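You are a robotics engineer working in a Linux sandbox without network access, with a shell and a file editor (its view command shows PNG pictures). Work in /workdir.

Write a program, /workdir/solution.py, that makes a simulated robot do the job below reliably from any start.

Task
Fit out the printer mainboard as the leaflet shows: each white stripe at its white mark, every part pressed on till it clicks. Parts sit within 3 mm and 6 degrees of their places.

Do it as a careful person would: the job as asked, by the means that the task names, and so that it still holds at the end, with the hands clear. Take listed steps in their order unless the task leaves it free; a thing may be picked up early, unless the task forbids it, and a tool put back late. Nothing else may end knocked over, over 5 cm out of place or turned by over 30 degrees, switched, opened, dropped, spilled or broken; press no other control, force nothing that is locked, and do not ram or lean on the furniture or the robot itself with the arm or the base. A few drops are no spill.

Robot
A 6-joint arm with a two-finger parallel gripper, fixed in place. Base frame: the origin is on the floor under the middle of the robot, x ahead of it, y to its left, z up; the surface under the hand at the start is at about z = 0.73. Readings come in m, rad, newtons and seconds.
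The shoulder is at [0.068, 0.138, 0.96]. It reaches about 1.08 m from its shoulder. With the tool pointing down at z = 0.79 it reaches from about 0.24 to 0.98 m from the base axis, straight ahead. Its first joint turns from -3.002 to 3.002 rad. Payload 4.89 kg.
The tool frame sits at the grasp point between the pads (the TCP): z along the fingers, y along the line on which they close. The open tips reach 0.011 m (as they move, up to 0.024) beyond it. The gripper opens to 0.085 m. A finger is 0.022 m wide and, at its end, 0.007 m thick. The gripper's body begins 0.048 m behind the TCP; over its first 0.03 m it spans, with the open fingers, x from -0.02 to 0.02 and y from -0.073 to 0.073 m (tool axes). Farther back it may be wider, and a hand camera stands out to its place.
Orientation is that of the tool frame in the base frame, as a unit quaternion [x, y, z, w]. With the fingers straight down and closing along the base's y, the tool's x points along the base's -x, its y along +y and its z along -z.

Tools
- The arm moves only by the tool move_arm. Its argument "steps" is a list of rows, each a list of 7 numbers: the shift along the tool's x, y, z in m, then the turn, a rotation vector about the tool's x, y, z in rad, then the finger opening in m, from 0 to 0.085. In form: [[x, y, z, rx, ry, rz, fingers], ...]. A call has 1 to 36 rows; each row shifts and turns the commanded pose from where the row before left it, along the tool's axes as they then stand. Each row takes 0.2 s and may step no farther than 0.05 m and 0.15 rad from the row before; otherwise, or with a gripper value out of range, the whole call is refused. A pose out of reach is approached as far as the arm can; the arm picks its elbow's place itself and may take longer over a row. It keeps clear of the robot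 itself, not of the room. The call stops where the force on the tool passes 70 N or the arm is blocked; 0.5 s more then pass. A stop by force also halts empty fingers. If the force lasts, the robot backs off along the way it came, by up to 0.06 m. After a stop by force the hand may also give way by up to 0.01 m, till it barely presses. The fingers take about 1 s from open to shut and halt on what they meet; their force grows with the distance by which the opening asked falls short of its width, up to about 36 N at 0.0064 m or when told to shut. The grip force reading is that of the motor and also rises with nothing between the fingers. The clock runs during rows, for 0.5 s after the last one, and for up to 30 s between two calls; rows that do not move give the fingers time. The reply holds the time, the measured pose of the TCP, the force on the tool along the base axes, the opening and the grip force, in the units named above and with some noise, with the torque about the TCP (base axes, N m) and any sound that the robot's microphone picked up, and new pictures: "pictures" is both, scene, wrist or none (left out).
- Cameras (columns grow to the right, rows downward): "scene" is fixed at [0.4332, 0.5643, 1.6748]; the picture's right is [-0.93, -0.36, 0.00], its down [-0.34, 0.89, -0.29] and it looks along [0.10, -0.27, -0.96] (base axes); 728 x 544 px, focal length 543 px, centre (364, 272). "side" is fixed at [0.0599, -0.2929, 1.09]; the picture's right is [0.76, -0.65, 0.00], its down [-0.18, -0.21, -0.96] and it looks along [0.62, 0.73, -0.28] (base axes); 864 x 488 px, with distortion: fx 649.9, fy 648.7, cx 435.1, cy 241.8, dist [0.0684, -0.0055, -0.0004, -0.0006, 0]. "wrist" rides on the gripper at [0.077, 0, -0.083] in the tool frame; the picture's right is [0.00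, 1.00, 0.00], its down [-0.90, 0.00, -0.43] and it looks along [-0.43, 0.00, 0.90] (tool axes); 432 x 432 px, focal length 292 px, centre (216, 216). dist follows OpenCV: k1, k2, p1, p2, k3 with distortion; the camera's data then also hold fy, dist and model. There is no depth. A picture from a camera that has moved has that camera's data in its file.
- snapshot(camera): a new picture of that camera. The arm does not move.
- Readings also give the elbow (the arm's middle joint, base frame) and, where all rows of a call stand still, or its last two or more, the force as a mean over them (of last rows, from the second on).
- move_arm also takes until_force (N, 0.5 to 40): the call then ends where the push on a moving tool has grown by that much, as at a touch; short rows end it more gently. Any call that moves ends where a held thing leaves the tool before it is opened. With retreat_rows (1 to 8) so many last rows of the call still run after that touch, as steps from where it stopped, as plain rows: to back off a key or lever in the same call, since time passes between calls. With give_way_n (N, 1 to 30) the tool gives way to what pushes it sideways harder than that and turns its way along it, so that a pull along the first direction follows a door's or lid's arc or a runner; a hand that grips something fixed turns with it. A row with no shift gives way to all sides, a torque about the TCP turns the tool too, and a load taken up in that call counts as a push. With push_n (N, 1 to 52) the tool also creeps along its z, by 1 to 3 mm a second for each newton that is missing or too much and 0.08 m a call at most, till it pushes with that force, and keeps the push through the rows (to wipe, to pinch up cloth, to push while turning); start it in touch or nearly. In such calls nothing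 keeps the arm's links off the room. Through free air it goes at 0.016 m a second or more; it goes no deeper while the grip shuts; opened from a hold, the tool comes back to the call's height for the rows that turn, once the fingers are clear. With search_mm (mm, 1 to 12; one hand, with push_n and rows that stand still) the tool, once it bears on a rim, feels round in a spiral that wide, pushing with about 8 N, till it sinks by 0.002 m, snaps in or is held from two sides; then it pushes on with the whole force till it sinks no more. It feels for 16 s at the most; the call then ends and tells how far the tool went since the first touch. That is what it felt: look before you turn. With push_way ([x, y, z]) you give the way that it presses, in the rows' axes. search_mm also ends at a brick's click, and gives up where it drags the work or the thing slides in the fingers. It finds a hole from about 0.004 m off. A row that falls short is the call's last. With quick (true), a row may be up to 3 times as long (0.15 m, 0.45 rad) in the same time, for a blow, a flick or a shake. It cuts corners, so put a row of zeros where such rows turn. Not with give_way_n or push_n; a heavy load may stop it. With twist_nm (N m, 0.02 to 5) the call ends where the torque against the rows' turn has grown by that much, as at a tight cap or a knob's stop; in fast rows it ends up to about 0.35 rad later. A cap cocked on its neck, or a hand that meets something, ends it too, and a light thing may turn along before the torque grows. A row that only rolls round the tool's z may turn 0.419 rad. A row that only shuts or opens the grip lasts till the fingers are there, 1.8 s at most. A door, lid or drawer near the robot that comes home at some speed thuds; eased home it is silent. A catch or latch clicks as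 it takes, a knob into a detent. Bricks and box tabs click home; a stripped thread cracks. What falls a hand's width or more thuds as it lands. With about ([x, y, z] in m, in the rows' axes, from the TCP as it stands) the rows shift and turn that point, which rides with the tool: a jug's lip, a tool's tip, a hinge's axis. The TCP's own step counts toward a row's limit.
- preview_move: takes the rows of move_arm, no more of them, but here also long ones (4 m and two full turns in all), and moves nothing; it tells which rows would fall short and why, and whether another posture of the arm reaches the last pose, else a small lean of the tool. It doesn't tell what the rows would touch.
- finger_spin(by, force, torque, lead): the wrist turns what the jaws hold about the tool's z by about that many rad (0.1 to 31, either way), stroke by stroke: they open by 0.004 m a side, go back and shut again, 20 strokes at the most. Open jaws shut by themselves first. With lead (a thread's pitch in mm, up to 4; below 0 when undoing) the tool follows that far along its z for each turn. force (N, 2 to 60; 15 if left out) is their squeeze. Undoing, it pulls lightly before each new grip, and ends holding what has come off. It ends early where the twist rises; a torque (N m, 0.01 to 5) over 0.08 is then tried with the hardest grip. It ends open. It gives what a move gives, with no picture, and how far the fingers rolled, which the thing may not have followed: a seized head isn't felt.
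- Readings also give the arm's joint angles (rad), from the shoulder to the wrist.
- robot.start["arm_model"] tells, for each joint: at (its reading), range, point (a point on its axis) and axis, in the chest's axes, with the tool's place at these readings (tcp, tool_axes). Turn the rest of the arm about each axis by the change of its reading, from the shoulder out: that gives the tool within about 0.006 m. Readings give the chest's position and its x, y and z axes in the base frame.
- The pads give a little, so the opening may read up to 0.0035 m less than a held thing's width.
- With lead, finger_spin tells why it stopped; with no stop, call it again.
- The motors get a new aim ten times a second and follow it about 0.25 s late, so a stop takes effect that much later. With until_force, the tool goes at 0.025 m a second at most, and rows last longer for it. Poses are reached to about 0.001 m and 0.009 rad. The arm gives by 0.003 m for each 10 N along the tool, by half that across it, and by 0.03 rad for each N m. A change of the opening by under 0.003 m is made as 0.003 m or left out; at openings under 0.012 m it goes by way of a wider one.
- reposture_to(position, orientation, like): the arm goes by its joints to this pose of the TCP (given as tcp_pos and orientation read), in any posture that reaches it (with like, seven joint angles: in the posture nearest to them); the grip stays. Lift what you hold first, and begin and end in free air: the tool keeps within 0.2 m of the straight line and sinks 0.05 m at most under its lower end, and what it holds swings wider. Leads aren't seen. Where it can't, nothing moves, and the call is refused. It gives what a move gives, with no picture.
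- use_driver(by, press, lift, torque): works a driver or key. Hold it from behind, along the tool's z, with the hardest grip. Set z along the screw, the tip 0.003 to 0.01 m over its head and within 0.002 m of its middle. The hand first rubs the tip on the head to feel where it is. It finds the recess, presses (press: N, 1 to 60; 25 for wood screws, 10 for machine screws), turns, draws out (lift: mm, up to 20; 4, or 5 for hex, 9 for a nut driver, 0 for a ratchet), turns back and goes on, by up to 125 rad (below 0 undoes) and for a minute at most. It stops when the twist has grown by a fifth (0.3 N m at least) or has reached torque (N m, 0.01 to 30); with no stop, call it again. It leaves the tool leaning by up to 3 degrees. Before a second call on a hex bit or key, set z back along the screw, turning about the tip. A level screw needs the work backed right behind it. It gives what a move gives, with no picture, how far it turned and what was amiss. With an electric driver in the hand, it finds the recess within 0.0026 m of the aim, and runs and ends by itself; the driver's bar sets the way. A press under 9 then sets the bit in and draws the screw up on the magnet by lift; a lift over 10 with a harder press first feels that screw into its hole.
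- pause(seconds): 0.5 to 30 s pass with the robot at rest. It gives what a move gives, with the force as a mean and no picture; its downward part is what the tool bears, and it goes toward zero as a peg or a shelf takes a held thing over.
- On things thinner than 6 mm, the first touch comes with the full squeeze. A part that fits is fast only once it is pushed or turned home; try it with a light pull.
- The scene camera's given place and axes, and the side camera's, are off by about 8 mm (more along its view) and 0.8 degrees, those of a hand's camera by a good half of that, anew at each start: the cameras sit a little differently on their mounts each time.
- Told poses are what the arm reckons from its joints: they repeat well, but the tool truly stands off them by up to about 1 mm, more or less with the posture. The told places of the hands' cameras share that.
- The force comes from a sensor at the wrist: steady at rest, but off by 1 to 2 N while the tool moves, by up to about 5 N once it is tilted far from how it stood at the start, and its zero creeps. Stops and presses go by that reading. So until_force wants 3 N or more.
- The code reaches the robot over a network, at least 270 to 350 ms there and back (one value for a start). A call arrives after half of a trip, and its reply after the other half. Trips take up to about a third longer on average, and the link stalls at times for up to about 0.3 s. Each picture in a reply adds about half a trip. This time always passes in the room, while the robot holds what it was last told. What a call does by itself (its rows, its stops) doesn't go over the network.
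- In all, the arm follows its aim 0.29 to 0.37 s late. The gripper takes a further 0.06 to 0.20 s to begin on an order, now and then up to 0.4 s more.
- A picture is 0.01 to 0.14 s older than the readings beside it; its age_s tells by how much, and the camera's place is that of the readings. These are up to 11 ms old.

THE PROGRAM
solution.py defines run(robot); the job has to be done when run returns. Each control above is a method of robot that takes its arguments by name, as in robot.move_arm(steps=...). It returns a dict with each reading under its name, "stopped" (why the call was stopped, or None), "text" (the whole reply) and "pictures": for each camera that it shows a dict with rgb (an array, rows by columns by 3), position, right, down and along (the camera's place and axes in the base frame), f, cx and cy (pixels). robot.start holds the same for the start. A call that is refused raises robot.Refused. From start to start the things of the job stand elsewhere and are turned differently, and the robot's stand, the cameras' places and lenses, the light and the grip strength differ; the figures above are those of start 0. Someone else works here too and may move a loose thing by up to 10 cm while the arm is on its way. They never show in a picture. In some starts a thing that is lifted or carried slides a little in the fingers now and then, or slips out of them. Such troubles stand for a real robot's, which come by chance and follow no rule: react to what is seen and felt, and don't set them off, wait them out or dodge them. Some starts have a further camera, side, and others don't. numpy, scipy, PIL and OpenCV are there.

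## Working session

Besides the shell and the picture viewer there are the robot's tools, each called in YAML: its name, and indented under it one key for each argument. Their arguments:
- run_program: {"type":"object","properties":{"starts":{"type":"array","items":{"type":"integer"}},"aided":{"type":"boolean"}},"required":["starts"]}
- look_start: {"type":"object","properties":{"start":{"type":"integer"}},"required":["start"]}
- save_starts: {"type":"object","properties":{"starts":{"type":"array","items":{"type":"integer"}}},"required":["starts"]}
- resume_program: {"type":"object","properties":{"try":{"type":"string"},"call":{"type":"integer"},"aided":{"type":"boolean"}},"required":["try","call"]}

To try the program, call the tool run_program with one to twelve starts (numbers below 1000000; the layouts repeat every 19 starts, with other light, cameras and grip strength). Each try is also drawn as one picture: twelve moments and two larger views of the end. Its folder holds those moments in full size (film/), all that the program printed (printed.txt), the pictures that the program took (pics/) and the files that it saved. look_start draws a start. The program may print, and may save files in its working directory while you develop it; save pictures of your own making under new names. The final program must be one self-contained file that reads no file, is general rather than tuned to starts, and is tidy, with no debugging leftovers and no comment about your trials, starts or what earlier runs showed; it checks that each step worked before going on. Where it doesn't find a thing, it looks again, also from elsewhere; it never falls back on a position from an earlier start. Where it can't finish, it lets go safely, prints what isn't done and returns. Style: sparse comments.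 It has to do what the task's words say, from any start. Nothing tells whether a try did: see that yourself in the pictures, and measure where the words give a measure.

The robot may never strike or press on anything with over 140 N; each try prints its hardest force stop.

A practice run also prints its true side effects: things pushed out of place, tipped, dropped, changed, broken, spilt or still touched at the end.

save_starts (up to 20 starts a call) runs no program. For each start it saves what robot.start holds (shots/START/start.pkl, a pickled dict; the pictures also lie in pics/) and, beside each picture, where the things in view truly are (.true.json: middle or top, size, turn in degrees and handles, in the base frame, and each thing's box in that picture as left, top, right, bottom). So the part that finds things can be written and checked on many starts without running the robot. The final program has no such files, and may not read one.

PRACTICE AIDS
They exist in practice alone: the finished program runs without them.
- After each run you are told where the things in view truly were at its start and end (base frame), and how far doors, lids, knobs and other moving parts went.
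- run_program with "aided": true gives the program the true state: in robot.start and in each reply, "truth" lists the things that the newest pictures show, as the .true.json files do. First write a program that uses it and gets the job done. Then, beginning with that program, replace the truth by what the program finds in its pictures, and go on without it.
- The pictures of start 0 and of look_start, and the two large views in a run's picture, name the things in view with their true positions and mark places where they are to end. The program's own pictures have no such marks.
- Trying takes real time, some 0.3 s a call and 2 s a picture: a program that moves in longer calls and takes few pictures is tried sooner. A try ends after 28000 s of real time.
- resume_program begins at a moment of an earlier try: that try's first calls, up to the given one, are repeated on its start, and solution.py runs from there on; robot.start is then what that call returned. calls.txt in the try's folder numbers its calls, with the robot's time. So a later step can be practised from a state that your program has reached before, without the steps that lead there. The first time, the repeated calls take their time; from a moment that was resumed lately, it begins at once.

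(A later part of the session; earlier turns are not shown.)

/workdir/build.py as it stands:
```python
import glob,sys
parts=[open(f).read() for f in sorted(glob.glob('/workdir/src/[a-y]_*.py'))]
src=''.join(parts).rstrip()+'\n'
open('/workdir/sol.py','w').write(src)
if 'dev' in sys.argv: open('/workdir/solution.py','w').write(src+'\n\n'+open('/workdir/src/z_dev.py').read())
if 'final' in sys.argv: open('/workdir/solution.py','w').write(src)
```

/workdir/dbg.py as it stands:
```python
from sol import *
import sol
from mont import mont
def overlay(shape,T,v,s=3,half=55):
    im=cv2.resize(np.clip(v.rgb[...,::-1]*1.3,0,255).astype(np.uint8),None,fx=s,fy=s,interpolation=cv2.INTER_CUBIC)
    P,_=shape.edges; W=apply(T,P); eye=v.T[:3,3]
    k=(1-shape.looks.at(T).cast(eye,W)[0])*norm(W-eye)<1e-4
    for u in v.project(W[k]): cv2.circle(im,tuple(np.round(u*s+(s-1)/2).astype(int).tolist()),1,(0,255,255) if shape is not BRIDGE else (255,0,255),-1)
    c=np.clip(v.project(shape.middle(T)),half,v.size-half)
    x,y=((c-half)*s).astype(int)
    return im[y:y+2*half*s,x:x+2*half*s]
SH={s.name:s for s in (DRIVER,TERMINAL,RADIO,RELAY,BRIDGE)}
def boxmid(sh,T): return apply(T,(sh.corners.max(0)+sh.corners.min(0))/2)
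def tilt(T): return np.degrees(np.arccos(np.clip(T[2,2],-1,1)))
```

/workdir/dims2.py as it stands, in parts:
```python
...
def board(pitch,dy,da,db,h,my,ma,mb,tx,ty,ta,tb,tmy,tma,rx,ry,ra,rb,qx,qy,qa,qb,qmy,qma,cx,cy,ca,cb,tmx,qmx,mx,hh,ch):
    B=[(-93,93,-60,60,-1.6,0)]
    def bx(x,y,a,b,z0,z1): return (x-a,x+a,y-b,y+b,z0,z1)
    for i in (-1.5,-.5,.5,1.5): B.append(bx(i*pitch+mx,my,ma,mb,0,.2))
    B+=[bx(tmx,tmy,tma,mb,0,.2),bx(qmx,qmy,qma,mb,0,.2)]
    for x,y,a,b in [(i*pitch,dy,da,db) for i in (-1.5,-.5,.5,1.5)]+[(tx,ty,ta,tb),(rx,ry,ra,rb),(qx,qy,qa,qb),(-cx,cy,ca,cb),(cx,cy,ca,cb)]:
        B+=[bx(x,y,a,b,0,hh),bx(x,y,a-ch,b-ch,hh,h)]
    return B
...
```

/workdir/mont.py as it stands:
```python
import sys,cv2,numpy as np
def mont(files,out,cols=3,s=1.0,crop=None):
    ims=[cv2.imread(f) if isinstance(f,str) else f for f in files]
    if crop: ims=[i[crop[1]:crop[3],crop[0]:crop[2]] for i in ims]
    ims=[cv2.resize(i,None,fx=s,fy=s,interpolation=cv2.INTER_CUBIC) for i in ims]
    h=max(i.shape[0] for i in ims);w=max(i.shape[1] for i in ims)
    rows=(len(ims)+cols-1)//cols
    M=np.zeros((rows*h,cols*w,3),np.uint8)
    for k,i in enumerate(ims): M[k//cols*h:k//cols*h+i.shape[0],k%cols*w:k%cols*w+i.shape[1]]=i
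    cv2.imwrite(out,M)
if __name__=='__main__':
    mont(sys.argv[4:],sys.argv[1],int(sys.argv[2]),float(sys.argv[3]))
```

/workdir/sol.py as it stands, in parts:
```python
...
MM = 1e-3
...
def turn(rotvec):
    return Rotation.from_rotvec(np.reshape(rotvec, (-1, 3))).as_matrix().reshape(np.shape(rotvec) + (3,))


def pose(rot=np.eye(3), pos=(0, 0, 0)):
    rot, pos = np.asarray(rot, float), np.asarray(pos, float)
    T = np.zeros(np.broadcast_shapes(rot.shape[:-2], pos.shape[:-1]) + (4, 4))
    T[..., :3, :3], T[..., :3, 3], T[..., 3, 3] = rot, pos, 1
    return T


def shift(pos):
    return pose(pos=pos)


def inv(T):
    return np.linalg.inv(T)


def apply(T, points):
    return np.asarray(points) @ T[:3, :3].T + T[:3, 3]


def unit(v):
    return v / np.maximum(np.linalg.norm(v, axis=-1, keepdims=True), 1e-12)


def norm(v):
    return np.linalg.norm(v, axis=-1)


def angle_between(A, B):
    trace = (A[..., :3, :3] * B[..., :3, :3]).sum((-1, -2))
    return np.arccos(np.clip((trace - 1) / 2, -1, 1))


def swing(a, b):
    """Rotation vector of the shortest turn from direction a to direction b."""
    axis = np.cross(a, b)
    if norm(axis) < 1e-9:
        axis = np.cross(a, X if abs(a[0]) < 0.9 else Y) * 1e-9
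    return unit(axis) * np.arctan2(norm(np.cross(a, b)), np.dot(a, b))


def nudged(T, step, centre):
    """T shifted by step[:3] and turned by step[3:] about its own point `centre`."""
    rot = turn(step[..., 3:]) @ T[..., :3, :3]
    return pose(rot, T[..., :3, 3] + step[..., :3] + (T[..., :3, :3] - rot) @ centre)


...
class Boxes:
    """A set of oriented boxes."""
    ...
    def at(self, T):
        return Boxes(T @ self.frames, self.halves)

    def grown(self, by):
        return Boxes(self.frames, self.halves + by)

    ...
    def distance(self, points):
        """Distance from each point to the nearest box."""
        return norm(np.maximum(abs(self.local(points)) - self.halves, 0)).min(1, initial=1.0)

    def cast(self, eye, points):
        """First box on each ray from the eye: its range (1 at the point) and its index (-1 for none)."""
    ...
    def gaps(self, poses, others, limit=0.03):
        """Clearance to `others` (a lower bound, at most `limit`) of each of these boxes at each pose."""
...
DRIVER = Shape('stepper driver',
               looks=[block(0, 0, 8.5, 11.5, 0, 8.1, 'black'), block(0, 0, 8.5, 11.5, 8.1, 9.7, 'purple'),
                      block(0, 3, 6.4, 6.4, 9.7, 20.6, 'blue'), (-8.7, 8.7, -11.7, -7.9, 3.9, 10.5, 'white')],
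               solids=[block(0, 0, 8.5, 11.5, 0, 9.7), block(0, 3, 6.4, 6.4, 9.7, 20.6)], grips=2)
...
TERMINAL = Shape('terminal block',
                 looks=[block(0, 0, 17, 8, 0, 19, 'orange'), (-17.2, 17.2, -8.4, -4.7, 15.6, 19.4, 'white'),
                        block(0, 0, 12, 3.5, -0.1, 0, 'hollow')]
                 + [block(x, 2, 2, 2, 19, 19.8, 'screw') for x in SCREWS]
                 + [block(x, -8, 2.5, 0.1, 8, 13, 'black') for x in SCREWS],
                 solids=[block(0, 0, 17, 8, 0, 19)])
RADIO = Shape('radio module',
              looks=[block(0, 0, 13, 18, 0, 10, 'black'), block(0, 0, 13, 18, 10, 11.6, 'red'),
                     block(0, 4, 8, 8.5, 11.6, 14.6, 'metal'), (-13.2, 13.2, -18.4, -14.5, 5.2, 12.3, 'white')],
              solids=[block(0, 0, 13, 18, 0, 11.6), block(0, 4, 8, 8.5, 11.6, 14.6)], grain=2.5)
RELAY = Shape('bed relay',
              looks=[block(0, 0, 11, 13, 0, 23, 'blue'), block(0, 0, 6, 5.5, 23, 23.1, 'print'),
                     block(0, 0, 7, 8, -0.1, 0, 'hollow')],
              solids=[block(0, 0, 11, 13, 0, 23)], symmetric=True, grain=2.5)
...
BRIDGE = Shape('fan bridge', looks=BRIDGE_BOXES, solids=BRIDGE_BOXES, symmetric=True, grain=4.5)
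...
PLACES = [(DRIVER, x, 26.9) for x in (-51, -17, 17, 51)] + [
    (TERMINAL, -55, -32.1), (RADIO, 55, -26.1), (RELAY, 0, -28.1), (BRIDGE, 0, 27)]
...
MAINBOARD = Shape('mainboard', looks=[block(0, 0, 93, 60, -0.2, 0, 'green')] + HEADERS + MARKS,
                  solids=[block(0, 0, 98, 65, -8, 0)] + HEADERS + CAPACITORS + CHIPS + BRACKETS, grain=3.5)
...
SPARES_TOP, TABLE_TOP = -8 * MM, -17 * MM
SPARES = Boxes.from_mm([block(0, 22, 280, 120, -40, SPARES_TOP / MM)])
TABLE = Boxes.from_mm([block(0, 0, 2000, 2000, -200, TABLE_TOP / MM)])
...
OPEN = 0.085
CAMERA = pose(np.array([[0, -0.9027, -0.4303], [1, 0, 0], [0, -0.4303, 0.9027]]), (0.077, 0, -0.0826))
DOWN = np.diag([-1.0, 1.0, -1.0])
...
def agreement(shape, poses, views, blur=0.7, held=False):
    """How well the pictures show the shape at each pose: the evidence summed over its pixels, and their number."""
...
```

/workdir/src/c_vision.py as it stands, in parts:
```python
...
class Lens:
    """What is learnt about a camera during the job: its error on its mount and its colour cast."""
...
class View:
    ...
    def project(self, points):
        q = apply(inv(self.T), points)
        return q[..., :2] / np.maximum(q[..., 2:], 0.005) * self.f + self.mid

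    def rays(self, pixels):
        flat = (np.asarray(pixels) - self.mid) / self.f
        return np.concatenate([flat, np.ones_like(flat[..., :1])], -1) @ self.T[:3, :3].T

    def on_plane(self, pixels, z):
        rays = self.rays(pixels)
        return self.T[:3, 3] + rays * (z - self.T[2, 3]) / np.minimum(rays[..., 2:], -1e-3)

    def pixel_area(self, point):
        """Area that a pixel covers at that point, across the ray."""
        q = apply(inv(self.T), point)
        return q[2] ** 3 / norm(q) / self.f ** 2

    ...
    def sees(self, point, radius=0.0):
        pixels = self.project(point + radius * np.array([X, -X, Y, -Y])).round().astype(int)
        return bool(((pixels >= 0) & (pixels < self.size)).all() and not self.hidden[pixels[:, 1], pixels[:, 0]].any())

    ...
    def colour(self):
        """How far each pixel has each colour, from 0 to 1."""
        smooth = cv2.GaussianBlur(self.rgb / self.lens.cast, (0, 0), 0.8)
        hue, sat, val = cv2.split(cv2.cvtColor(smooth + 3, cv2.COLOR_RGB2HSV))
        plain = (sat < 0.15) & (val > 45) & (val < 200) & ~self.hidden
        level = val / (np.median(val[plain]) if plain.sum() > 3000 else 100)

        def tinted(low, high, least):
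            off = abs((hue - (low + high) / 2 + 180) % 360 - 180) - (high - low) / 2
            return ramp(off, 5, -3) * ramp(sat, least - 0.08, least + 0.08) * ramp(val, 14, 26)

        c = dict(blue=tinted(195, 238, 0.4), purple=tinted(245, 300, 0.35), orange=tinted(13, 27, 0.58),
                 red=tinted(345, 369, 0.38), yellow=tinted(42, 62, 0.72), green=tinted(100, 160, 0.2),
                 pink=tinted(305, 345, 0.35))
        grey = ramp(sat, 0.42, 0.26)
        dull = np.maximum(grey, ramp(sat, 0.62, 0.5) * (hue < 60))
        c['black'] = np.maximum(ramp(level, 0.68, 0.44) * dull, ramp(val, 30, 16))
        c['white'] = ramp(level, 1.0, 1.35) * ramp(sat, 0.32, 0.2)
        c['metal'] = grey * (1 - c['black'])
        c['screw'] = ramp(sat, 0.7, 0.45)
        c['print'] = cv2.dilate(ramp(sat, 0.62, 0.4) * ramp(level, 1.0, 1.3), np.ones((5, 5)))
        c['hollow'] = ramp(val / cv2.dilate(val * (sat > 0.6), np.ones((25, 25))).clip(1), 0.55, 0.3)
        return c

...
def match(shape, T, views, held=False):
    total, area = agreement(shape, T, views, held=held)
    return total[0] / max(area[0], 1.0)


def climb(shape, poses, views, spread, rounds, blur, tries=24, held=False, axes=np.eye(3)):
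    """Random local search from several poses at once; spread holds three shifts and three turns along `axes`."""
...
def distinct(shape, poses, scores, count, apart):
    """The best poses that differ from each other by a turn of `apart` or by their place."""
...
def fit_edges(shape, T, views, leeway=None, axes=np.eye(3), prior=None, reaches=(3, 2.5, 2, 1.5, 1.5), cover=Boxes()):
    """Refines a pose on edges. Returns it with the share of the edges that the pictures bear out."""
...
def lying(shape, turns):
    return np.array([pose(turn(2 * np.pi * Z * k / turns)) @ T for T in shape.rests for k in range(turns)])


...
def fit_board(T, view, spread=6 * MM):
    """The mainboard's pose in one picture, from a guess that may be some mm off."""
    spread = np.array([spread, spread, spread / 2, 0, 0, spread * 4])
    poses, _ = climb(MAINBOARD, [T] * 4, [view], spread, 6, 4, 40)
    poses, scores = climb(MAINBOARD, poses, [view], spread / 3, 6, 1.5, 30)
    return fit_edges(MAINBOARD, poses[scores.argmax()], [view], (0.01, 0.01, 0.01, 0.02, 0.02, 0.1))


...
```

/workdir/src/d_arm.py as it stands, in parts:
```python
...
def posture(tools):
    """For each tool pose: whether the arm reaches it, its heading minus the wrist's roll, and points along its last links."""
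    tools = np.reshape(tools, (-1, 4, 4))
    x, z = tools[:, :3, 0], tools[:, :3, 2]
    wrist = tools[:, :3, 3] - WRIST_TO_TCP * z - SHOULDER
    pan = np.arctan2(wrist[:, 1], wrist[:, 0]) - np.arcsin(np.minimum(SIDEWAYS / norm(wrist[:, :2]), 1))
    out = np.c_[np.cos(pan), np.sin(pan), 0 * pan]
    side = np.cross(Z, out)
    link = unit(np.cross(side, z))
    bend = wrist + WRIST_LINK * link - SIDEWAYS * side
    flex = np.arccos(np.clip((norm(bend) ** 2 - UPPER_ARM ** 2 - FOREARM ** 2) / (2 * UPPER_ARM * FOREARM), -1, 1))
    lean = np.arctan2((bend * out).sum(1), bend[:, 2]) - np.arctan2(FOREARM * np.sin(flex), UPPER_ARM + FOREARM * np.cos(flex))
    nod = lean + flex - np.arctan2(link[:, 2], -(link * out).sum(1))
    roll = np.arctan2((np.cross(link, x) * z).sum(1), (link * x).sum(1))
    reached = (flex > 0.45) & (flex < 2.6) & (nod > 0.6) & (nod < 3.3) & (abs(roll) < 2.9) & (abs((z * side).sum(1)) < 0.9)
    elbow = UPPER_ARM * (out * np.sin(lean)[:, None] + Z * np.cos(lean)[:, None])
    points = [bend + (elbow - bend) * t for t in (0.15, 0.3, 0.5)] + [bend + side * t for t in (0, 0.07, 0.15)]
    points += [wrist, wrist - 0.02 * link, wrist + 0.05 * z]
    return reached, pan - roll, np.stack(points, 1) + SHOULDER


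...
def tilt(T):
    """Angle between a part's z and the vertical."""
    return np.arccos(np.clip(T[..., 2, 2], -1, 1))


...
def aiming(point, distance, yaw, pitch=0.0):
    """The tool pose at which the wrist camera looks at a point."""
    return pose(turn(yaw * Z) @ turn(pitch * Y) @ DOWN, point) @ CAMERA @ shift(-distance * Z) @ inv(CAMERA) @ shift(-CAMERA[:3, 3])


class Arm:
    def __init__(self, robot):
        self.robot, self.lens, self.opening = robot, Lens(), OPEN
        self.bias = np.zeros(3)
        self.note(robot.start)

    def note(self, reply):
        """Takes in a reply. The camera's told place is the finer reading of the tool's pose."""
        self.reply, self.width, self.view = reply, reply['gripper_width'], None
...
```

```bash
cd /workdir && python3 - <<'E'
p='src/d_arm.py'; s=open(p).read()
old=s[s.index("    return pose(turn(yaw * Z) @ turn(pitch"):s.index("class Arm:")]
s=s.replace(old,"""    rot = turn(yaw * Z) @ turn(pitch * Y) @ DOWN
    return pose(rot, point - rot @ apply(CAMERA, distance * Z))


def raised(T, height):
    return shift(height * Z) @ T


""").replace("abs(roll) < 2.9","abs(roll) < 2.85")
open(p,'w').write(s)
E
cat > src/e_bench.py <<'E'
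# ---------------------------------------------------------------- what lies on the bench

KEY_COLOURS = {DRIVER: ('blue', 'black'), RELAY: ('blue',), TERMINAL: ('orange',), RADIO: ('red', 'black'), BRIDGE: ('yellow',)}
ROUGH_BOARD_HEIGHT = 0.747


def blobs(mask, least):
    """The pixels (column, row) of each connected patch of a mask."""
    count, labels, stats, _ = cv2.connectedComponentsWithStats(mask.astype(np.uint8))
    return [np.argwhere(labels == k)[:, ::-1] for k in range(1, count) if stats[k, cv2.CC_STAT_AREA] >= least]


def opened(mask, size):
    return cv2.morphologyEx(mask.astype(np.uint8), cv2.MORPH_OPEN, cv2.getStructuringElement(cv2.MORPH_ELLIPSE, (size, size))) > 0


def find_board(view):
    """The mainboard's pose if the picture shows it, else None."""
    green = cv2.morphologyEx((view.colour['green'] > 0.5).astype(np.uint8), cv2.MORPH_CLOSE, np.ones((3, 3)))
    fits = []
    for pixels in blobs(opened(green, 3), 800):
        flat = view.on_plane(pixels, ROUGH_BOARD_HEIGHT)[:, :2]
        middle, size, angle = cv2.minAreaRect(flat.astype(np.float32))
        if 0.14 < max(size) < 0.23 and 0.085 < min(size) < 0.15:
            yaw = np.radians(angle + 90 * (size[0] < size[1]))
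            fits += [fit_board(pose(turn(a * Z), (*middle, ROUGH_BOARD_HEIGHT)), view)[0] for a in (yaw, yaw + np.pi)]
    scores = [match(MAINBOARD, T, [view]) for T in fits]
    return fits[np.argmax(scores)] if fits and max(scores) > 0.4 else None


def matched_points(a, b):
    """Points in space from the features that two pictures share."""
    sift = cv2.SIFT_create(contrastThreshold=0.02)
    (keys_a, notes_a), (keys_b, notes_b) = [
        sift.detectAndCompute(v.rgb.mean(2).astype(np.uint8), (~v.hidden).astype(np.uint8)) for v in (a, b)]
    if len(keys_a) < 2 or len(keys_b) < 2:
        return np.zeros((0, 3))
    pairs = [m for m, n in cv2.BFMatcher().knnMatch(notes_a, notes_b, k=2) if m.distance < 0.8 * n.distance]
    u = unit(a.rays(np.reshape([keys_a[m.queryIdx].pt for m in pairs], (-1, 2))))
    v = unit(b.rays(np.reshape([keys_b[m.trainIdx].pt for m in pairs], (-1, 2))))
    base, normal = b.T[:3, 3] - a.T[:3, 3], np.cross(u, v)
    ranges = (np.cross(base, v) * normal).sum(1) / np.maximum(norm(normal) ** 2, 1e-9)
    keep = (abs(unit(normal) @ base) < 2 * MM) & (ranges > 0.08) & (ranges < 0.8)
    return (a.T[:3, 3] + u * ranges[:, None])[keep]


def find_leaflet(views, table):
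    """The sloping sheet as a slab with its stand behind it, or None."""
    points = np.vstack([matched_points(a, b) for a, b in zip(views, views[1:])])
    points = points[points[:, 2] > table + 0.02]
    if len(points) < 30:
        return None
    triples = points[np.random.default_rng(0).integers(len(points), size=(400, 3))]
    normals = unit(np.cross(triples[:, 1] - triples[:, 0], triples[:, 2] - triples[:, 0]))
    near = abs(np.einsum('nij,nj->ni', points - triples[:, :1], normals)) < 3 * MM
    near &= ((abs(normals[:, 2]) < 0.9) & (norm(normals) > 0.5))[:, None]
    points = points[near[near.sum(1).argmax()]]
    if len(points) < 25:
        return None
    middle = points.mean(0)
    front = np.linalg.svd(points - middle, full_matrices=False)[2][2]
    front *= np.sign(front @ (views[0].T[:3, 3] - middle))
    across = unit(np.cross(Z, front))
    frame = pose(np.c_[across, np.cross(front, across), front], middle)
    flat = apply(inv(frame), points)
    low, high = flat.min(0), flat.max(0)
    for end, way in ((low, -1), (high, 1)):
        for _ in range(40):
            line = apply(frame, np.linspace((end[0], low[1], 0), (end[0], high[1], 0), 30))
            paper = [v.colour['metal'][tuple(v.project(p).round().astype(int)[::-1])] for v in views for p in line if v.sees(p)]
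            if paper and np.mean(paper) < 0.3:
                break
            end[0] += way * 2 * MM
    low[1:], high[1:] = ((table - middle[2]) / frame[2, 1] - 0.02, -0.15), (high[1] + 0.04, 0)
    return Boxes(frame @ shift((low + high) / 2), (high - low) / 2)


class Part:
    def __init__(self, shape, T, evidence=0.0, sure=False):
        self.shape, self.T, self.evidence, self.sure = shape, T, evidence, sure

    @property
    def middle(self):
        return self.shape.middle(self.T)

    @property
    def solids(self):
        return self.shape.solids.at(self.T)

    def shown_in(self, view):
        return view.sees(self.middle, min(0.7 * self.shape.radius, 15 * MM))

    def overlaps(self, other):
        return min(self.solids.distance(other.middle)[0], other.solids.distance(self.middle)[0]) < 3 * MM


class Bench:
    def __init__(self, board):
        self.board, self.leaflet, self.cloths = board, Boxes(), Boxes()
        self.loose, self.fitted = [], []

    @property
    def ground(self):
        return (TABLE + SPARES + MAINBOARD.solids).at(self.board)

    @property
    def mounted(self):
        return sum((part.solids for part in self.fitted), Boxes())

    def things(self, but=None):
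        """All that stands on the table and the spares board, with margins."""
        loose = [part.solids.grown(1.5 * MM if part.sure else 5 * MM) for part in self.loose if part is not but]
        return sum(loose, MAINBOARD.solids.at(self.board) + self.mounted + self.leaflet.grown(3 * MM) + self.cloths)

    def obstacles(self, but=None):
        return (TABLE + SPARES).at(self.board) + self.things(but)

    def floor(self, point):
        """Height of the table, the spares board or the mainboard under a point."""
        top = point + Z
        return top[2] - 2 * self.ground[:3].cast(top, point - Z)[0][0]

    def on_floor(self, view, pixel, height):
        rough = view.on_plane(pixel, self.board[2, 3] + SPARES_TOP + height)
        return view.on_plane(pixel, self.floor(rough) + height)

    def sketch(self, shape, point, view):
        """The likeliest way in which a part of this shape lies near a point, from one picture."""
        poses = shift((*point[:2], self.floor(point))) @ lying(shape, 18)
        swivel = min(4 * MM / shape.radius, 0.15)
        poses, scores = climb(shape, poses, [view], np.array([7 * MM, 7 * MM, 0, 0, 0, max(swivel, 0.1)]), 4, 2, 12)
        poses, _ = distinct(shape, poses, scores, 6, 0.5)
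        poses, scores = climb(shape, poses, [view], np.array([3 * MM, 3 * MM, 0, swivel, swivel, swivel]), 6, 0.7)
        part = Part(shape, poses[scores.argmax()])
        part.evidence = scores.max() * view.pixel_area(part.middle)
        return part

    def seeds(self, view, colour, free):
        scale = view.pixel_area(view.on_plane(view.mid, self.board[2, 3]))
        mask = opened((view.colour[colour] > 0.55) & free, 5 if colour == 'black' else 2)
        for pixels in blobs(mask, (120 if colour == 'black' else 25) * MM ** 2 / scale):
            point = self.on_floor(view, pixels.mean(0), 25 * MM if colour == 'yellow' else 11 * MM)
            if SPARES.at(self.board).distance(point)[0] > 0.2:
                continue
            if colour == 'yellow':
                flat = view.on_plane(pixels, point[2]) - point
                along = np.linalg.svd(flat, full_matrices=False)[2][0]
                yield from (point + along * d for d in (-55 * MM, 0, 55 * MM))
            else:
                yield point

    def spot_cloths(self, view):
        table = self.board[2, 3] + TABLE_TOP
        size = int(32 * MM / view.pixel_area(view.on_plane(view.mid, table)) ** 0.5) | 1
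        tinted = (np.maximum(view.colour['pink'], view.colour['straw']) > 0.5) & ~view.mask(self.leaflet)
        cores = opened(tinted, size)
        for pixels in blobs(tinted, size ** 2):
            if cores[pixels[:, 1], pixels[:, 0]].any():
                flat = np.r_[view.on_plane(pixels, table + 0.02), view.on_plane(pixels, table + 0.04)][:, :2]
                middle, extent, angle = cv2.minAreaRect(flat.astype(np.float32))
                yield Boxes(pose(turn(np.radians(angle) * Z), (*middle, table)), (extent[0] / 2, extent[1] / 2, 0.065)), pixels

    def scan(self, view):
        """Brings the list of loose parts up to date with a picture."""
        free = ~view.hidden & ~view.mask(self.leaflet + self.mounted.grown(2 * MM))
        for box, pixels in self.spot_cloths(view):
            free[pixels[:, 1], pixels[:, 0]] = False
            if self.cloths.distance(box.corners()[0]).max() > 0.02:
                self.cloths += box
        known = []
        for part in self.loose:
            score = match(part.shape, part.T, [view]) if part.shown_in(view) else 1.0
            part.sure &= score > 0.25
            if score > -0.25:
                known.append(part)
        fresh = []
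        for colour in ('yellow', 'orange', 'red', 'blue', 'black'):
            if colour == 'black':
                free &= ~view.mask(MAINBOARD.solids.at(self.board).grown(2 * MM))
                free &= ~view.mask(sum((part.solids for part in known + fresh), Boxes()).grown(3 * MM))
            for point in self.seeds(view, colour, free):
                found = [self.sketch(shape, point, view) for shape, keys in KEY_COLOURS.items() if colour in keys]
                fresh += [part for part in found if part.shown_in(view) and match(part.shape, part.T, [view]) > 0.3]
        self.loose = []
        for part in sorted(known + fresh, key=lambda part: (part.sure, part.evidence), reverse=True):
            if not any(part.overlaps(other) for other in self.loose + self.fitted):
                self.loose.append(part)

    def settle(self, part, views):
        """Sets a part that lies nearly flat exactly on its face."""
        shape, T = part.shape, part.T
        for rest in shape.rests:
            level = nudged(T, np.r_[0, 0, 0, swing(T[:3, :3] @ rest[2, :3], Z)], shape.centre)
            corners = apply(level, shape.corners)
            drop = corners[:, 2].min() - self.floor(part.middle)
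            if angle_between(level, T) < np.radians(5) and abs(drop) < 3 * MM:
                leeway = (0.01, 0.01, 0.02 * MM, 1e-4, 1e-4, 0.3)
                part.T, _ = fit_edges(shape, raised(level, -drop), views, leeway, reaches=(3, 2, 1.5))
                return


E
python3 - <<'E'
p='/workdir/src/c_vision.py'; s=open(p).read()
s=s.replace("pink=tinted(305, 345, 0.35))","pink=tinted(305, 345, 0.3), straw=tinted(44, 66, 0.45))")
open(p,'w').write(s)
E
python3 build.py; cat > t_scan.py <<'E'
import pickle,time,sys
from dbg import *
np.set_printoptions(precision=3,suppress=True,linewidth=200)
C=pickle.load(open('calib.pkl','rb')); ims=[]
for s,(lens,B) in C.items():
    L=pickle.load(open(f'runs/004_start{s}/log.pkl','rb')); t=time.time()
    b=find_board(View(dict(L)['first']['pictures']['wrist'],Lens(),OPEN))
    print('==',s,None if b is None else ((b[:3,3]-B[:3,3]).round(3),angle_between(b,B).round(2)))
    bench=Bench(B); V=[View(r['pictures']['wrist'],lens,OPEN) for n,r in L if n=='leaf']
    lf=find_leaflet(V,B[2,3]+TABLE_TOP); bench.leaflet=lf
    tr=[x for n,r in L for x in r.get('truth',[]) if 'leaflet' in x['name']]
    F=lf.frames[0]; print(' leaflet',lf.halves[0]*2,'yaw',np.degrees(np.arctan2(F[1,0],F[0,0])).round(1),'lean',np.degrees(np.arcsin(F[2,2])).round(1),'top',lf.corners()[0][:,2].max().round(3),tr and (tr[0]['yaw'],(np.array(tr[0]['centre'])-F[:3,3])@F[:3,:3]-[0,0,lf.halves[0,2]]))
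    T={}
    for n,r in L:
        if n=='survey':
            v=View(r['pictures']['wrist'],lens,OPEN); bench.scan(v)
            for x in r['truth']:
                if x['name'] in SH: T[x['name'],tuple(x['centre'])]=x
    left=list(bench.loose); line=''
    for (n,c),x in T.items():
        c=np.array(c); m=[p for p in left if p.shape.name==n and norm(boxmid(p.shape,p.T)-c)<0.015]
        if m: left.remove(m[0]); line+=' %s %.0fmm t%.0f/%d;'%(n[:3],norm(boxmid(m[0].shape,m[0].T)-c)*1e3,tilt(m[0].T),x['tilt'])
        else: line+=' MISSING %s %s;'%(n,c)
    print(line,'EXTRA' if left else '',[(p.shape.name,p.middle.round(3).tolist(),round(p.evidence*1e6)) for p in left],'cloths',np.c_[bench.cloths.frames[:,:2,3]-B[:2,3],bench.cloths.halves[:,:2]].round(2).tolist(),round(time.time()-t,1))
E
python3 t_scan.py
```

```text
== 1 (array([-0.003, -0.004,  0.004]), np.float64(0.04))
 leaflet [0.428 0.339 0.15 ] yaw -94.6 lean 29.8 top 1.006 (-95.0, array([ 0.001,  0.017, -0.021]))
 ste 1mm t86/90; ste 3mm t93/90; ste 1mm t93/90; ste 1mm t82/90; ter 9mm t7/26; bed 1mm t0/0; rad 1mm t4/0; fan 1mm t4/0; EXTRA [('fan bridge', [0.737, 0.221, 0.753], 2298)] cloths [[0.06, -0.43, 0.03, 0.05], [0.13, -0.45, 0.06, 0.03], [0.09, 0.43, 0.06, 0.06]] 7.5
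== 2 (array([ 0.004, -0.005, -0.007]), np.float64(0.04))
 leaflet [0.401 0.283 0.15 ] yaw -88.8 lean 29.8 top 0.958 (-89.0, array([-0.014,  0.044, -0.021]))
 ste 1mm t90/100; ste 10mm t89/90; ste 1mm t89/90; ste 2mm t80/90; ter 2mm t85/90; bed 1mm t1/0; rad 1mm t5/0; fan 1mm t4/0; EXTRA [('radio module', [0.679, 0.38, 0.747], 768)] cloths [[0.14, -0.45, 0.07, 0.05], [0.1, 0.42, 0.07, 0.06]] 5.6
== 3 (array([ 0.001, -0.001, -0.001]), np.float64(0.01))
 leaflet [0.431 0.321 0.15 ] yaw -89.7 lean 30.1 top 0.99 (-89.0, array([-0.002,  0.025, -0.019]))
 MISSING stepper driver [0.564 0.478 0.74 ]; ste 1mm t86/90; ste 1mm t89/90; ste 1mm t87/90; ter 2mm t8/0; bed 1mm t0/0; rad 3mm t8/0; fan 0mm t5/0; EXTRA [('fan bridge', [0.687, 0.171, 0.753], 2308), ('radio module', [0.566, 0.474, 0.748], 321)] cloths [[0.06, -0.42, 0.03, 0.04], [0.13, -0.45, 0.06, 0.03], [0.09, 0.43, 0.06, 0.06]] 4.3
== 4 (array([-0.003, -0.001,  0.004]), np.float64(0.01))
 leaflet [0.441 0.348 0.15 ] yaw -95.1 lean 30.2 top 1.012 (-96.0, array([ 0.008,  0.013, -0.021]))
 ste 2mm t87/100; ste 1mm t84/90; ste 1mm t92/90; ste 2mm t97/100; ter 2mm t15/0; bed 1mm t5/0; rad 1mm t6/0; fan 1mm t4/0; EXTRA [('fan bridge', [0.685, 0.223, 0.752], 2532)] cloths [[0.07, -0.44, 0.03, 0.06], [0.14, -0.45, 0.07, 0.05], [0.07, 0.44, 0.08, 0.04], [0.1, -0.53, 0.02, 0.07]] 4.2
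== 5 (array([ 0.004,  0.002, -0.009]), np.float64(0.03))
 leaflet [0.431 0.287 0.15 ] yaw -82.5 lean 29.9 top 0.961 (-82.0, array([-0.002,  0.042, -0.02 ]))
 ste 2mm t92/90; ste 1mm t89/90; ste 1mm t84/90; ste 1mm t89/90; ter 1mm t4/0; bed 2mm t9/0; rad 1mm t16/0; fan 2mm t5/0; EXTRA [('fan bridge', [0.685, 0.324, 0.753], 2485)] cloths [[0.06, -0.42, 0.03, 0.04], [0.12, -0.46, 0.06, 0.04], [0.09, 0.43, 0.06, 0.05]] 4.6
== 6 (array([0.002, 0.009, 0.006]), np.float64(0.03))
 leaflet [0.435 0.345 0.15 ] yaw -98.6 lean 30.0 top 1.011 (-99.0, array([ 0.001,  0.013, -0.019]))
 ste 1mm t90/90; ste 0mm t91/90; ste 4mm t86/68; ste 1mm t90/90; ter 2mm t10/0; bed 3mm t2/0; rad 1mm t13/0; fan 1mm t1/0; EXTRA [('radio module', [0.758, 0.026, 0.747], 389)] cloths [[-0.02, -0.19, 0.01, 0.04], [0.07, -0.44, 0.03, 0.06], [0.14, -0.46, 0.06, 0.06], [0.09, -0.23, 0.02, 0.04], [0.1, 0.43, 0.07, 0.06], [0.09, 0.4, 0.08, 0.04], [0.1, -0.54, 0.03, 0.07]] 4.6
== 9 (array([0.004, 0.002, 0.002]), np.float64(0.05))
 leaflet [0.429 0.333 0.15 ] yaw -91.3 lean 29.9 top 1.0 (-91.0, array([ 0.   ,  0.018, -0.018]))
 ste 1mm t87/90; ste 2mm t84/90; ste 0mm t91/90; ste 1mm t86/90; ter 1mm t7/0; bed 9mm t23/32; rad 1mm t4/0; fan 2mm t4/0; EXTRA [('fan bridge', [0.734, 0.329, 0.757], 1997), ('stepper driver', [0.725, 0.336, 0.751], 313)] cloths [[0.11, -0.45, 0.06, 0.1], [0.08, 0.44, 0.08, 0.04], [0.1, -0.54, 0.03, 0.08]] 4.2
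== 11 (array([-0.   , -0.002, -0.006]), np.float64(0.05))
 leaflet [0.427 0.291 0.15 ] yaw -91.4 lean 30.1 top 0.964 (-91.0, array([ 0.   ,  0.041, -0.022]))
 ste 10mm t91/100; ste 1mm t85/90; ste 1mm t82/90; ste 2mm t91/90; ter 2mm t15/0; bed 2mm t1/0; rad 7mm t13/38; fan 1mm t1/0; EXTRA [('fan bridge', [0.683, 0.331, 0.758], 2113), ('radio module', [0.681, 0.326, 0.747], 761)] cloths [[0.07, -0.44, 0.03, 0.05], [0.14, -0.46, 0.07, 0.05], [0.08, 0.43, 0.08, 0.04]] 4.2
== 15 (array([0.001, 0.003, 0.008]), np.float64(0.04))
 leaflet [0.452 0.359 0.15 ] yaw -93.8 lean 29.9 top 1.023 (-94.0, array([ 0.01 ,  0.006, -0.02 ]))
 ste 0mm t91/100; ste 1mm t79/90; ste 5mm t152/124; ste 1mm t87/90; ter 2mm t12/0; bed 2mm t4/0; rad 1mm t4/0; fan 1mm t3/0; EXTRA [('fan bridge', [0.736, 0.229, 0.757], 2025), ('radio module', [0.728, 0.218, 0.747], 522)] cloths [[0.11, -0.44, 0.06, 0.09], [0.09, 0.44, 0.08, 0.04], [0.1, -0.53, 0.03, 0.07]] 3.8
== 16 (array([ 0.003, -0.   , -0.005]), np.float64(0.01))
 leaflet [0.428 0.318 0.15 ] yaw -92.0 lean 29.9 top 0.988 (-92.0, array([-0.001,  0.026, -0.019]))
 ste 2mm t88/90; ste 3mm t156/126; MISSING stepper driver [0.524 0.579 0.74 ]; ste 1mm t89/90; ter 2mm t88/90; bed 2mm t1/0; rad 2mm t7/0; MISSING fan bridge [0.774 0.296 0.747]; EXTRA [('radio module', [0.527, 0.573, 0.748], 482)] cloths [[0.13, -0.45, 0.06, 0.03], [0.07, 0.44, 0.08, 0.04]] 3.4
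```

```bash
cd /workdir && python3 - <<'E'
p='src/e_bench.py'; s=open(p).read()
old=s[s.index("    low, high = flat.min(0), flat.max(0)"):s.index("class Part:")]
s=s.replace(old,'''    low, high = flat.min(0), flat.max(0)
    low[1] = (table - middle[2]) / frame[2, 1]
    for end, way in ((low, -1), (high, 1)):
        for x in end[0] + way * np.arange(0, 0.08, 2 * MM):
            line = apply(frame, np.linspace((x, low[1], 0), (x, high[1], 0), 24))
            paper = [v.colour['metal'][tuple(v.project(p).round().astype(int)[::-1])] for v in views for p in line if v.sees(p)]
            if paper and np.mean(paper) > 0.65:
                end[0] = x
    low[2], high[1:] = -0.15, (high[1] + 0.08, 0)
    return Boxes(frame @ shift((low + high) / 2), (high - low) / 2)


''')
s=s.replace("""    return cv2.morphologyEx(mask.astype(np.uint8), cv2.MORPH_OPEN, cv2.getStructuringElement(cv2.MORPH_ELLIPSE, (size, size))) > 0
""","""    disc = cv2.getStructuringElement(cv2.MORPH_ELLIPSE, (size, size))
    return cv2.morphologyEx(mask.astype(np.uint8), cv2.MORPH_OPEN, disc, borderValue=0) > 0
""")
s=s.replace("int(32 * MM / view","int(40 * MM / view")
s=s.replace("""        return min(self.solids.distance(other.middle)[0], other.solids.distance(self.middle)[0]) < 3 * MM
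""","""        return self.shape.solids.gaps(self.T, other.solids).min() < -5 * MM
""")
s=s.replace("self.leaflet.grown(3 * MM)","self.leaflet.grown((10 * MM, 0, 2 * MM))")
s=s.replace("self.loose, self.fitted = [], []","self.sightings, self.loose, self.fitted = [], [], []")
s=s.replace("        for part in self.loose:\n            score","        for part in self.sightings:\n            score")
old=s[s.index("        self.loose = []\n        for part in sorted"):s.index("    def settle(")]
s=s.replace(old,'''        self.sightings = known + fresh
        self.sort_out()

    def sort_out(self):
        """Picks the loose parts from the sightings, first as many of each kind as the leaflet lists."""
        self.sightings.sort(key=lambda part: (part.sure, part.evidence), reverse=True)
        self.loose = []
        for listed_only in (True, False):
            for part in self.sightings:
                others = self.loose + self.fitted
                wanted = sum(shape is part.shape for shape, _, _ in PLACES) > sum(p.shape is part.shape for p in others)
                if (wanted or not listed_only) and not any(part is other or part.overlaps(other) for other in others):
                    self.loose.append(part)
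        self.sightings = [part for part in self.sightings if part in self.loose or not any(
            other.shape is part.shape and part.overlaps(other) for other in self.loose)]

    def forget(self, part):
        self.sightings = [other for other in self.sightings if other is not part and not other.overlaps(part)]
        self.sort_out()

''')
open(p,'w').write(s)
E
python3 build.py; python3 t_scan.py | cut -c1-420; python3 -c "
from sol import *
for T in BRIDGE.rests: print(np.degrees(tilt(T)).round(), T[2,:3].round(2))
for T in DRIVER.rests: print(np.degrees(tilt(T)).round(), T[2,:3].round(2))"
```

```text
== 1 (array([-0.003, -0.004,  0.004]), np.float64(0.04))
 leaflet [0.42  0.359 0.15 ] yaw -94.6 lean 29.8 top 1.041 (-95.0, array([ 0.001, -0.013, -0.021]))
 ste 1mm t86/90; ste 3mm t93/90; ste 1mm t93/90; ste 1mm t82/90; ter 9mm t7/26; bed 1mm t0/0; rad 1mm t4/0; fan 1mm t4/0; EXTRA [('radio module', [0.73, 0.232, 0.747], 705)] cloths [[0.13, -0.45, 0.06, 0.03]] 7.0
== 2 (array([ 0.004, -0.005, -0.007]), np.float64(0.04))
 leaflet [0.395 0.303 0.15 ] yaw -88.8 lean 29.8 top 0.993 (-89.0, array([-0.013,  0.014, -0.021]))
 ste 1mm t90/100; ste 10mm t89/90; ste 1mm t89/90; ste 2mm t80/90; ter 2mm t85/90; bed 1mm t1/0; rad 1mm t5/0; fan 1mm t4/0; EXTRA [('radio module', [0.679, 0.38, 0.747], 768)] cloths [[0.14, -0.45, 0.07, 0.05]] 5.2
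== 3 (array([ 0.001, -0.001, -0.001]), np.float64(0.01))
 leaflet [0.423 0.341 0.15 ] yaw -89.7 lean 30.1 top 1.025 (-89.0, array([-0.002, -0.005, -0.019]))
 ste 3mm t162/180; ste 1mm t86/90; ste 1mm t89/90; ste 1mm t87/90; ter 2mm t8/0; bed 1mm t0/0; rad 2mm t3/0; fan 0mm t5/0; EXTRA [('radio module', [0.681, 0.176, 0.747], 759)] cloths [[0.13, -0.45, 0.06, 0.03], [0.09, 0.43, 0.06, 0.06]] 4.4
== 4 (array([-0.003, -0.001,  0.004]), np.float64(0.01))
 leaflet [0.421 0.368 0.15 ] yaw -95.1 lean 30.2 top 1.047 (-96.0, array([ 0.   , -0.017, -0.021]))
 ste 2mm t87/100; ste 1mm t84/90; ste 1mm t92/90; ste 2mm t97/100; ter 2mm t15/0; bed 1mm t5/0; rad 1mm t6/0; fan 1mm t4/0; EXTRA [('radio module', [0.679, 0.226, 0.746], 721)] cloths [[0.07, -0.44, 0.03, 0.06], [0.14, -0.45, 0.07, 0.05]] 4.2
== 5 (array([ 0.004,  0.002, -0.009]), np.float64(0.03))
 leaflet [0.421 0.307 0.15 ] yaw -82.5 lean 29.9 top 0.995 (-82.0, array([-0.001,  0.012, -0.02 ]))
 ste 2mm t92/90; ste 1mm t89/90; ste 1mm t84/90; ste 1mm t89/90; ter 1mm t4/0; bed 2mm t9/0; rad 1mm t16/0; fan 1mm t2/0; EXTRA [('radio module', [0.679, 0.328, 0.747], 779)] cloths [[0.12, -0.46, 0.06, 0.04]] 4.7
== 6 (array([0.002, 0.009, 0.006]), np.float64(0.03))
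 leaflet [0.421 0.365 0.15 ] yaw -98.6 lean 30.0 top 1.046 (-99.0, array([ 0.   , -0.017, -0.019]))
 ste 1mm t90/90; ste 0mm t91/90; ste 4mm t86/68; ste 1mm t90/90; ter 2mm t10/0; bed 3mm t2/0; rad 1mm t13/0; fan 1mm t1/0; EXTRA [('stepper driver', [0.754, 0.028, 0.751], 288)] cloths [[0.14, -0.46, 0.06, 0.06], [0.1, 0.43, 0.07, 0.06]] 5.0
== 9 (array([0.004, 0.002, 0.002]), np.float64(0.05))
 leaflet [0.423 0.353 0.15 ] yaw -91.3 lean 29.9 top 1.035 (-91.0, array([-0.001, -0.012, -0.018]))
 ste 1mm t87/90; ste 2mm t84/90; ste 0mm t91/90; ste 1mm t86/90; ter 1mm t7/0; bed 9mm t23/32; rad 1mm t4/0; fan 2mm t4/0; EXTRA [('stepper driver', [0.735, 0.325, 0.749], 386)] cloths [[0.11, -0.45, 0.06, 0.1]] 5.0
== 11 (array([-0.   , -0.002, -0.006]), np.float64(0.05))
 leaflet [0.419 0.311 0.15 ] yaw -91.4 lean 30.1 top 0.999 (-91.0, array([ 0.   ,  0.011, -0.022]))
 ste 10mm t91/100; ste 1mm t85/90; ste 1mm t82/90; ste 2mm t91/90; ter 2mm t15/0; bed 2mm t1/0; rad 7mm t13/38; fan 1mm t1/0; EXTRA [('radio module', [0.681, 0.326, 0.747], 761)] cloths [[0.14, -0.46, 0.07, 0.05]] 4.8
== 15 (array([0.001, 0.003, 0.008]), np.float64(0.04))
 leaflet [0.422 0.379 0.15 ] yaw -93.8 lean 29.9 top 1.058 (-94.0, array([-0.001, -0.024, -0.02 ]))
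 ste 0mm t91/100; ste 1mm t79/90; ste 5mm t152/124; ste 1mm t87/90; ter 2mm t12/0; bed 2mm t4/0; rad 1mm t4/0; fan 1mm t3/0; EXTRA [('radio module', [0.731, 0.237, 0.747], 593)] cloths [[0.11, -0.44, 0.06, 0.09]] 3.7
== 16 (array([ 0.003, -0.   , -0.005]), np.float64(0.01))
 leaflet [0.42  0.338 0.15 ] yaw -92.0 lean 29.9 top 1.023 (-92.0, array([-0.001, -0.004, -0.019]))
 ste 2mm t88/90; ste 3mm t156/126; ste 5mm t156/180; ste 1mm t89/90; ter 2mm t88/90; bed 2mm t1/0; rad 2mm t7/0; MISSING fan bridge [0.774 0.296 0.747]; EXTRA [('radio module', [0.801, 0.297, 0.747], 805)] cloths [[0.13, -0.45, 0.06, 0.03]] 3.8
0.0 [0. 0. 1.]
72.0 [0.   0.95 0.31]
72.0 [-0.   -0.95  0.31]
180.0 [-0.  0. -1.]
0.0 [0. 0. 1.]
90.0 [1. 0. 0.]
90.0 [-0.  1.  0.]
90.0 [ 0. -1.  0.]
90.0 [-1.  0.  0.]
127.0 [-0.   0.8 -0.6]
180.0 [-0.  0. -1.]
```

```bash
cd /workdir && python3 - <<'E'
p='src/e_bench.py'; s=open(p).read()
old=s[s.index("        size = int(40 * MM"):s.index("    def scan(")]
s=s.replace(old,'''        scale, in_front = view.pixel_area(view.on_plane(view.mid, table)) ** 0.5, ~view.mask(self.leaflet)
        for colour, width in (('pink', 15 * MM), ('straw', 40 * MM)):
            tinted = (view.colour[colour] > 0.5) & in_front
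            cores = opened(tinted, int(width / scale) | 1)
            for pixels in blobs(tinted, 100):
                if cores[pixels[:, 1], pixels[:, 0]].any():
                    flat = np.r_[view.on_plane(pixels, table + 0.02), view.on_plane(pixels, table + 0.04)][:, :2]
                    middle, size, angle = cv2.minAreaRect(flat.astype(np.float32))
                    yield Boxes(pose(turn(np.radians(angle) * Z), (*middle, table)), (size[0] / 2, size[1] / 2, 0.065)), pixels

''')
s=s.replace("""    def __init__(self, shape, T, evidence=0.0, sure=False):
        self.shape, self.T, self.evidence, self.sure = shape, T, evidence, sure
""","""    def __init__(self, shape, T, view=None):
        self.shape, self.T, self.sure = shape, T, False
        self.eye, self.evidence = self.middle + Z, 0.0
        if view:
            self.eye, self.evidence = view.T[:3, 3], agreement(shape, T, [view])[0][0] * view.pixel_area(self.middle)
""")
s=s.replace("""        part = Part(shape, poses[scores.argmax()])
        part.evidence = scores.max() * view.pixel_area(part.middle)
        return part
""","""        return Part(shape, poses[scores.argmax()], view)
""")
s=s.replace("""        return self.shape.solids.gaps(self.T, other.solids).min() < -5 * MM
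""","""        \"\"\"Whether the other part takes this one's room, or stood where this one was sighted.\"\"\"
        hidden = not self.sure and other.solids.cast(self.eye, self.middle)[0][0] < 1
        return hidden or self.shape.solids.gaps(self.T, other.solids).min() < -5 * MM
""")
s=s.replace("not other.overlaps(part)]","not other.overlaps(part)]")
open(p,'w').write(s)
E
python3 build.py; cat > /tmp/t.py <<'E'
import sys; sys.path.insert(0,'/workdir')
import pickle
from dbg import *
C=pickle.load(open('calib.pkl','rb')); lens,B=C[16]
L=pickle.load(open(f'runs/004_start16/log.pkl','rb'))
bench=Bench(B); V=[View(r['pictures']['wrist'],lens,OPEN) for n,r in L if n=='leaf']
bench.leaflet=find_leaflet(V,B[2,3]+TABLE_TOP); ims=[]
for v in [View(r['pictures']['wrist'],lens,OPEN) for n,r in L if n=='survey'][1::3]+V:
    free=~v.hidden&~v.mask(bench.leaflet); best=None
    for p in bench.seeds(v,'yellow',free):
        q=bench.sketch(BRIDGE,p,v); print(p.round(3),q.middle.round(3),round(tilt(q.T)),round(q.evidence*1e6),match(BRIDGE,q.T,[v]).round(2),q.shown_in(v))
        if best is None or q.evidence>best.evidence: best=q
    if best: ims.append(overlay(BRIDGE,best.T,v,2,120))
mont(ims,'v/a.png',4)
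E
python3 /tmp/t.py
```

```text
[0.797 0.318 0.755] [0.783 0.296 0.748] 70 760 0.25 True
[0.775 0.368 0.755] [0.796 0.392 0.748] 73 -1413 -0.77 True
[0.753 0.419 0.755] [0.787 0.416 0.757] 72 -1213 -0.93 False
[0.757 0.173 0.755] [0.768 0.152 0.748] 75 -1247 -0.68 True
[0.776 0.225 0.755] [0.797 0.2   0.748] 73 -1458 -0.87 True
[0.795 0.276 0.755] [0.781 0.296 0.748] 67 715 0.32 True
[0.696 0.215 0.764] [0.704 0.249 0.757] 72 -1784 -0.69 True
[0.751 0.216 0.764] [0.803 0.223 0.757] 75 -1048 -0.73 True
[0.806 0.218 0.764] [0.85  0.225 0.756] 3 -280 -0.72 False
[0.7   0.372 0.764] [0.703 0.408 0.757] 68 -689 -0.42 False
[0.755 0.376 0.764] [0.763 0.414 0.757] 70 -512 -0.73 False
[0.81  0.38  0.764] [0.86  0.389 0.748] 73 0 -0.0 False
[0.713 0.375 0.755] [0.691 0.368 0.757] 73 -1573 -0.64 True
[0.768 0.379 0.755] [0.801 0.376 0.748] 68 -2262 -0.92 True
[0.822 0.384 0.755] [0.859 0.387 0.748] 73 -1699 -0.69 True
[0.71  0.219 0.755] [0.706 0.206 0.757] 68 -1929 -0.81 True
[0.765 0.216 0.755] [0.818 0.223 0.748] 73 -2186 -0.87 True
[0.82  0.212 0.755] [0.858 0.205 0.748] 76 -753 -0.32 True
[0.713 0.367 0.755] [0.729 0.397 0.757] 64 -1859 -0.73 True
[0.767 0.378 0.755] [0.806 0.384 0.748] 68 -2346 -0.89 True
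[0.821 0.389 0.755] [0.855 0.391 0.748] 68 -1805 -0.68 True
[0.711 0.212 0.755] [0.716 0.196 0.757] 74 -2004 -0.8 True
[0.766 0.214 0.755] [0.81  0.214 0.748] 73 -2225 -0.86 True
[0.821 0.216 0.755] [0.858 0.213 0.748] 79 -808 -0.35 True
```

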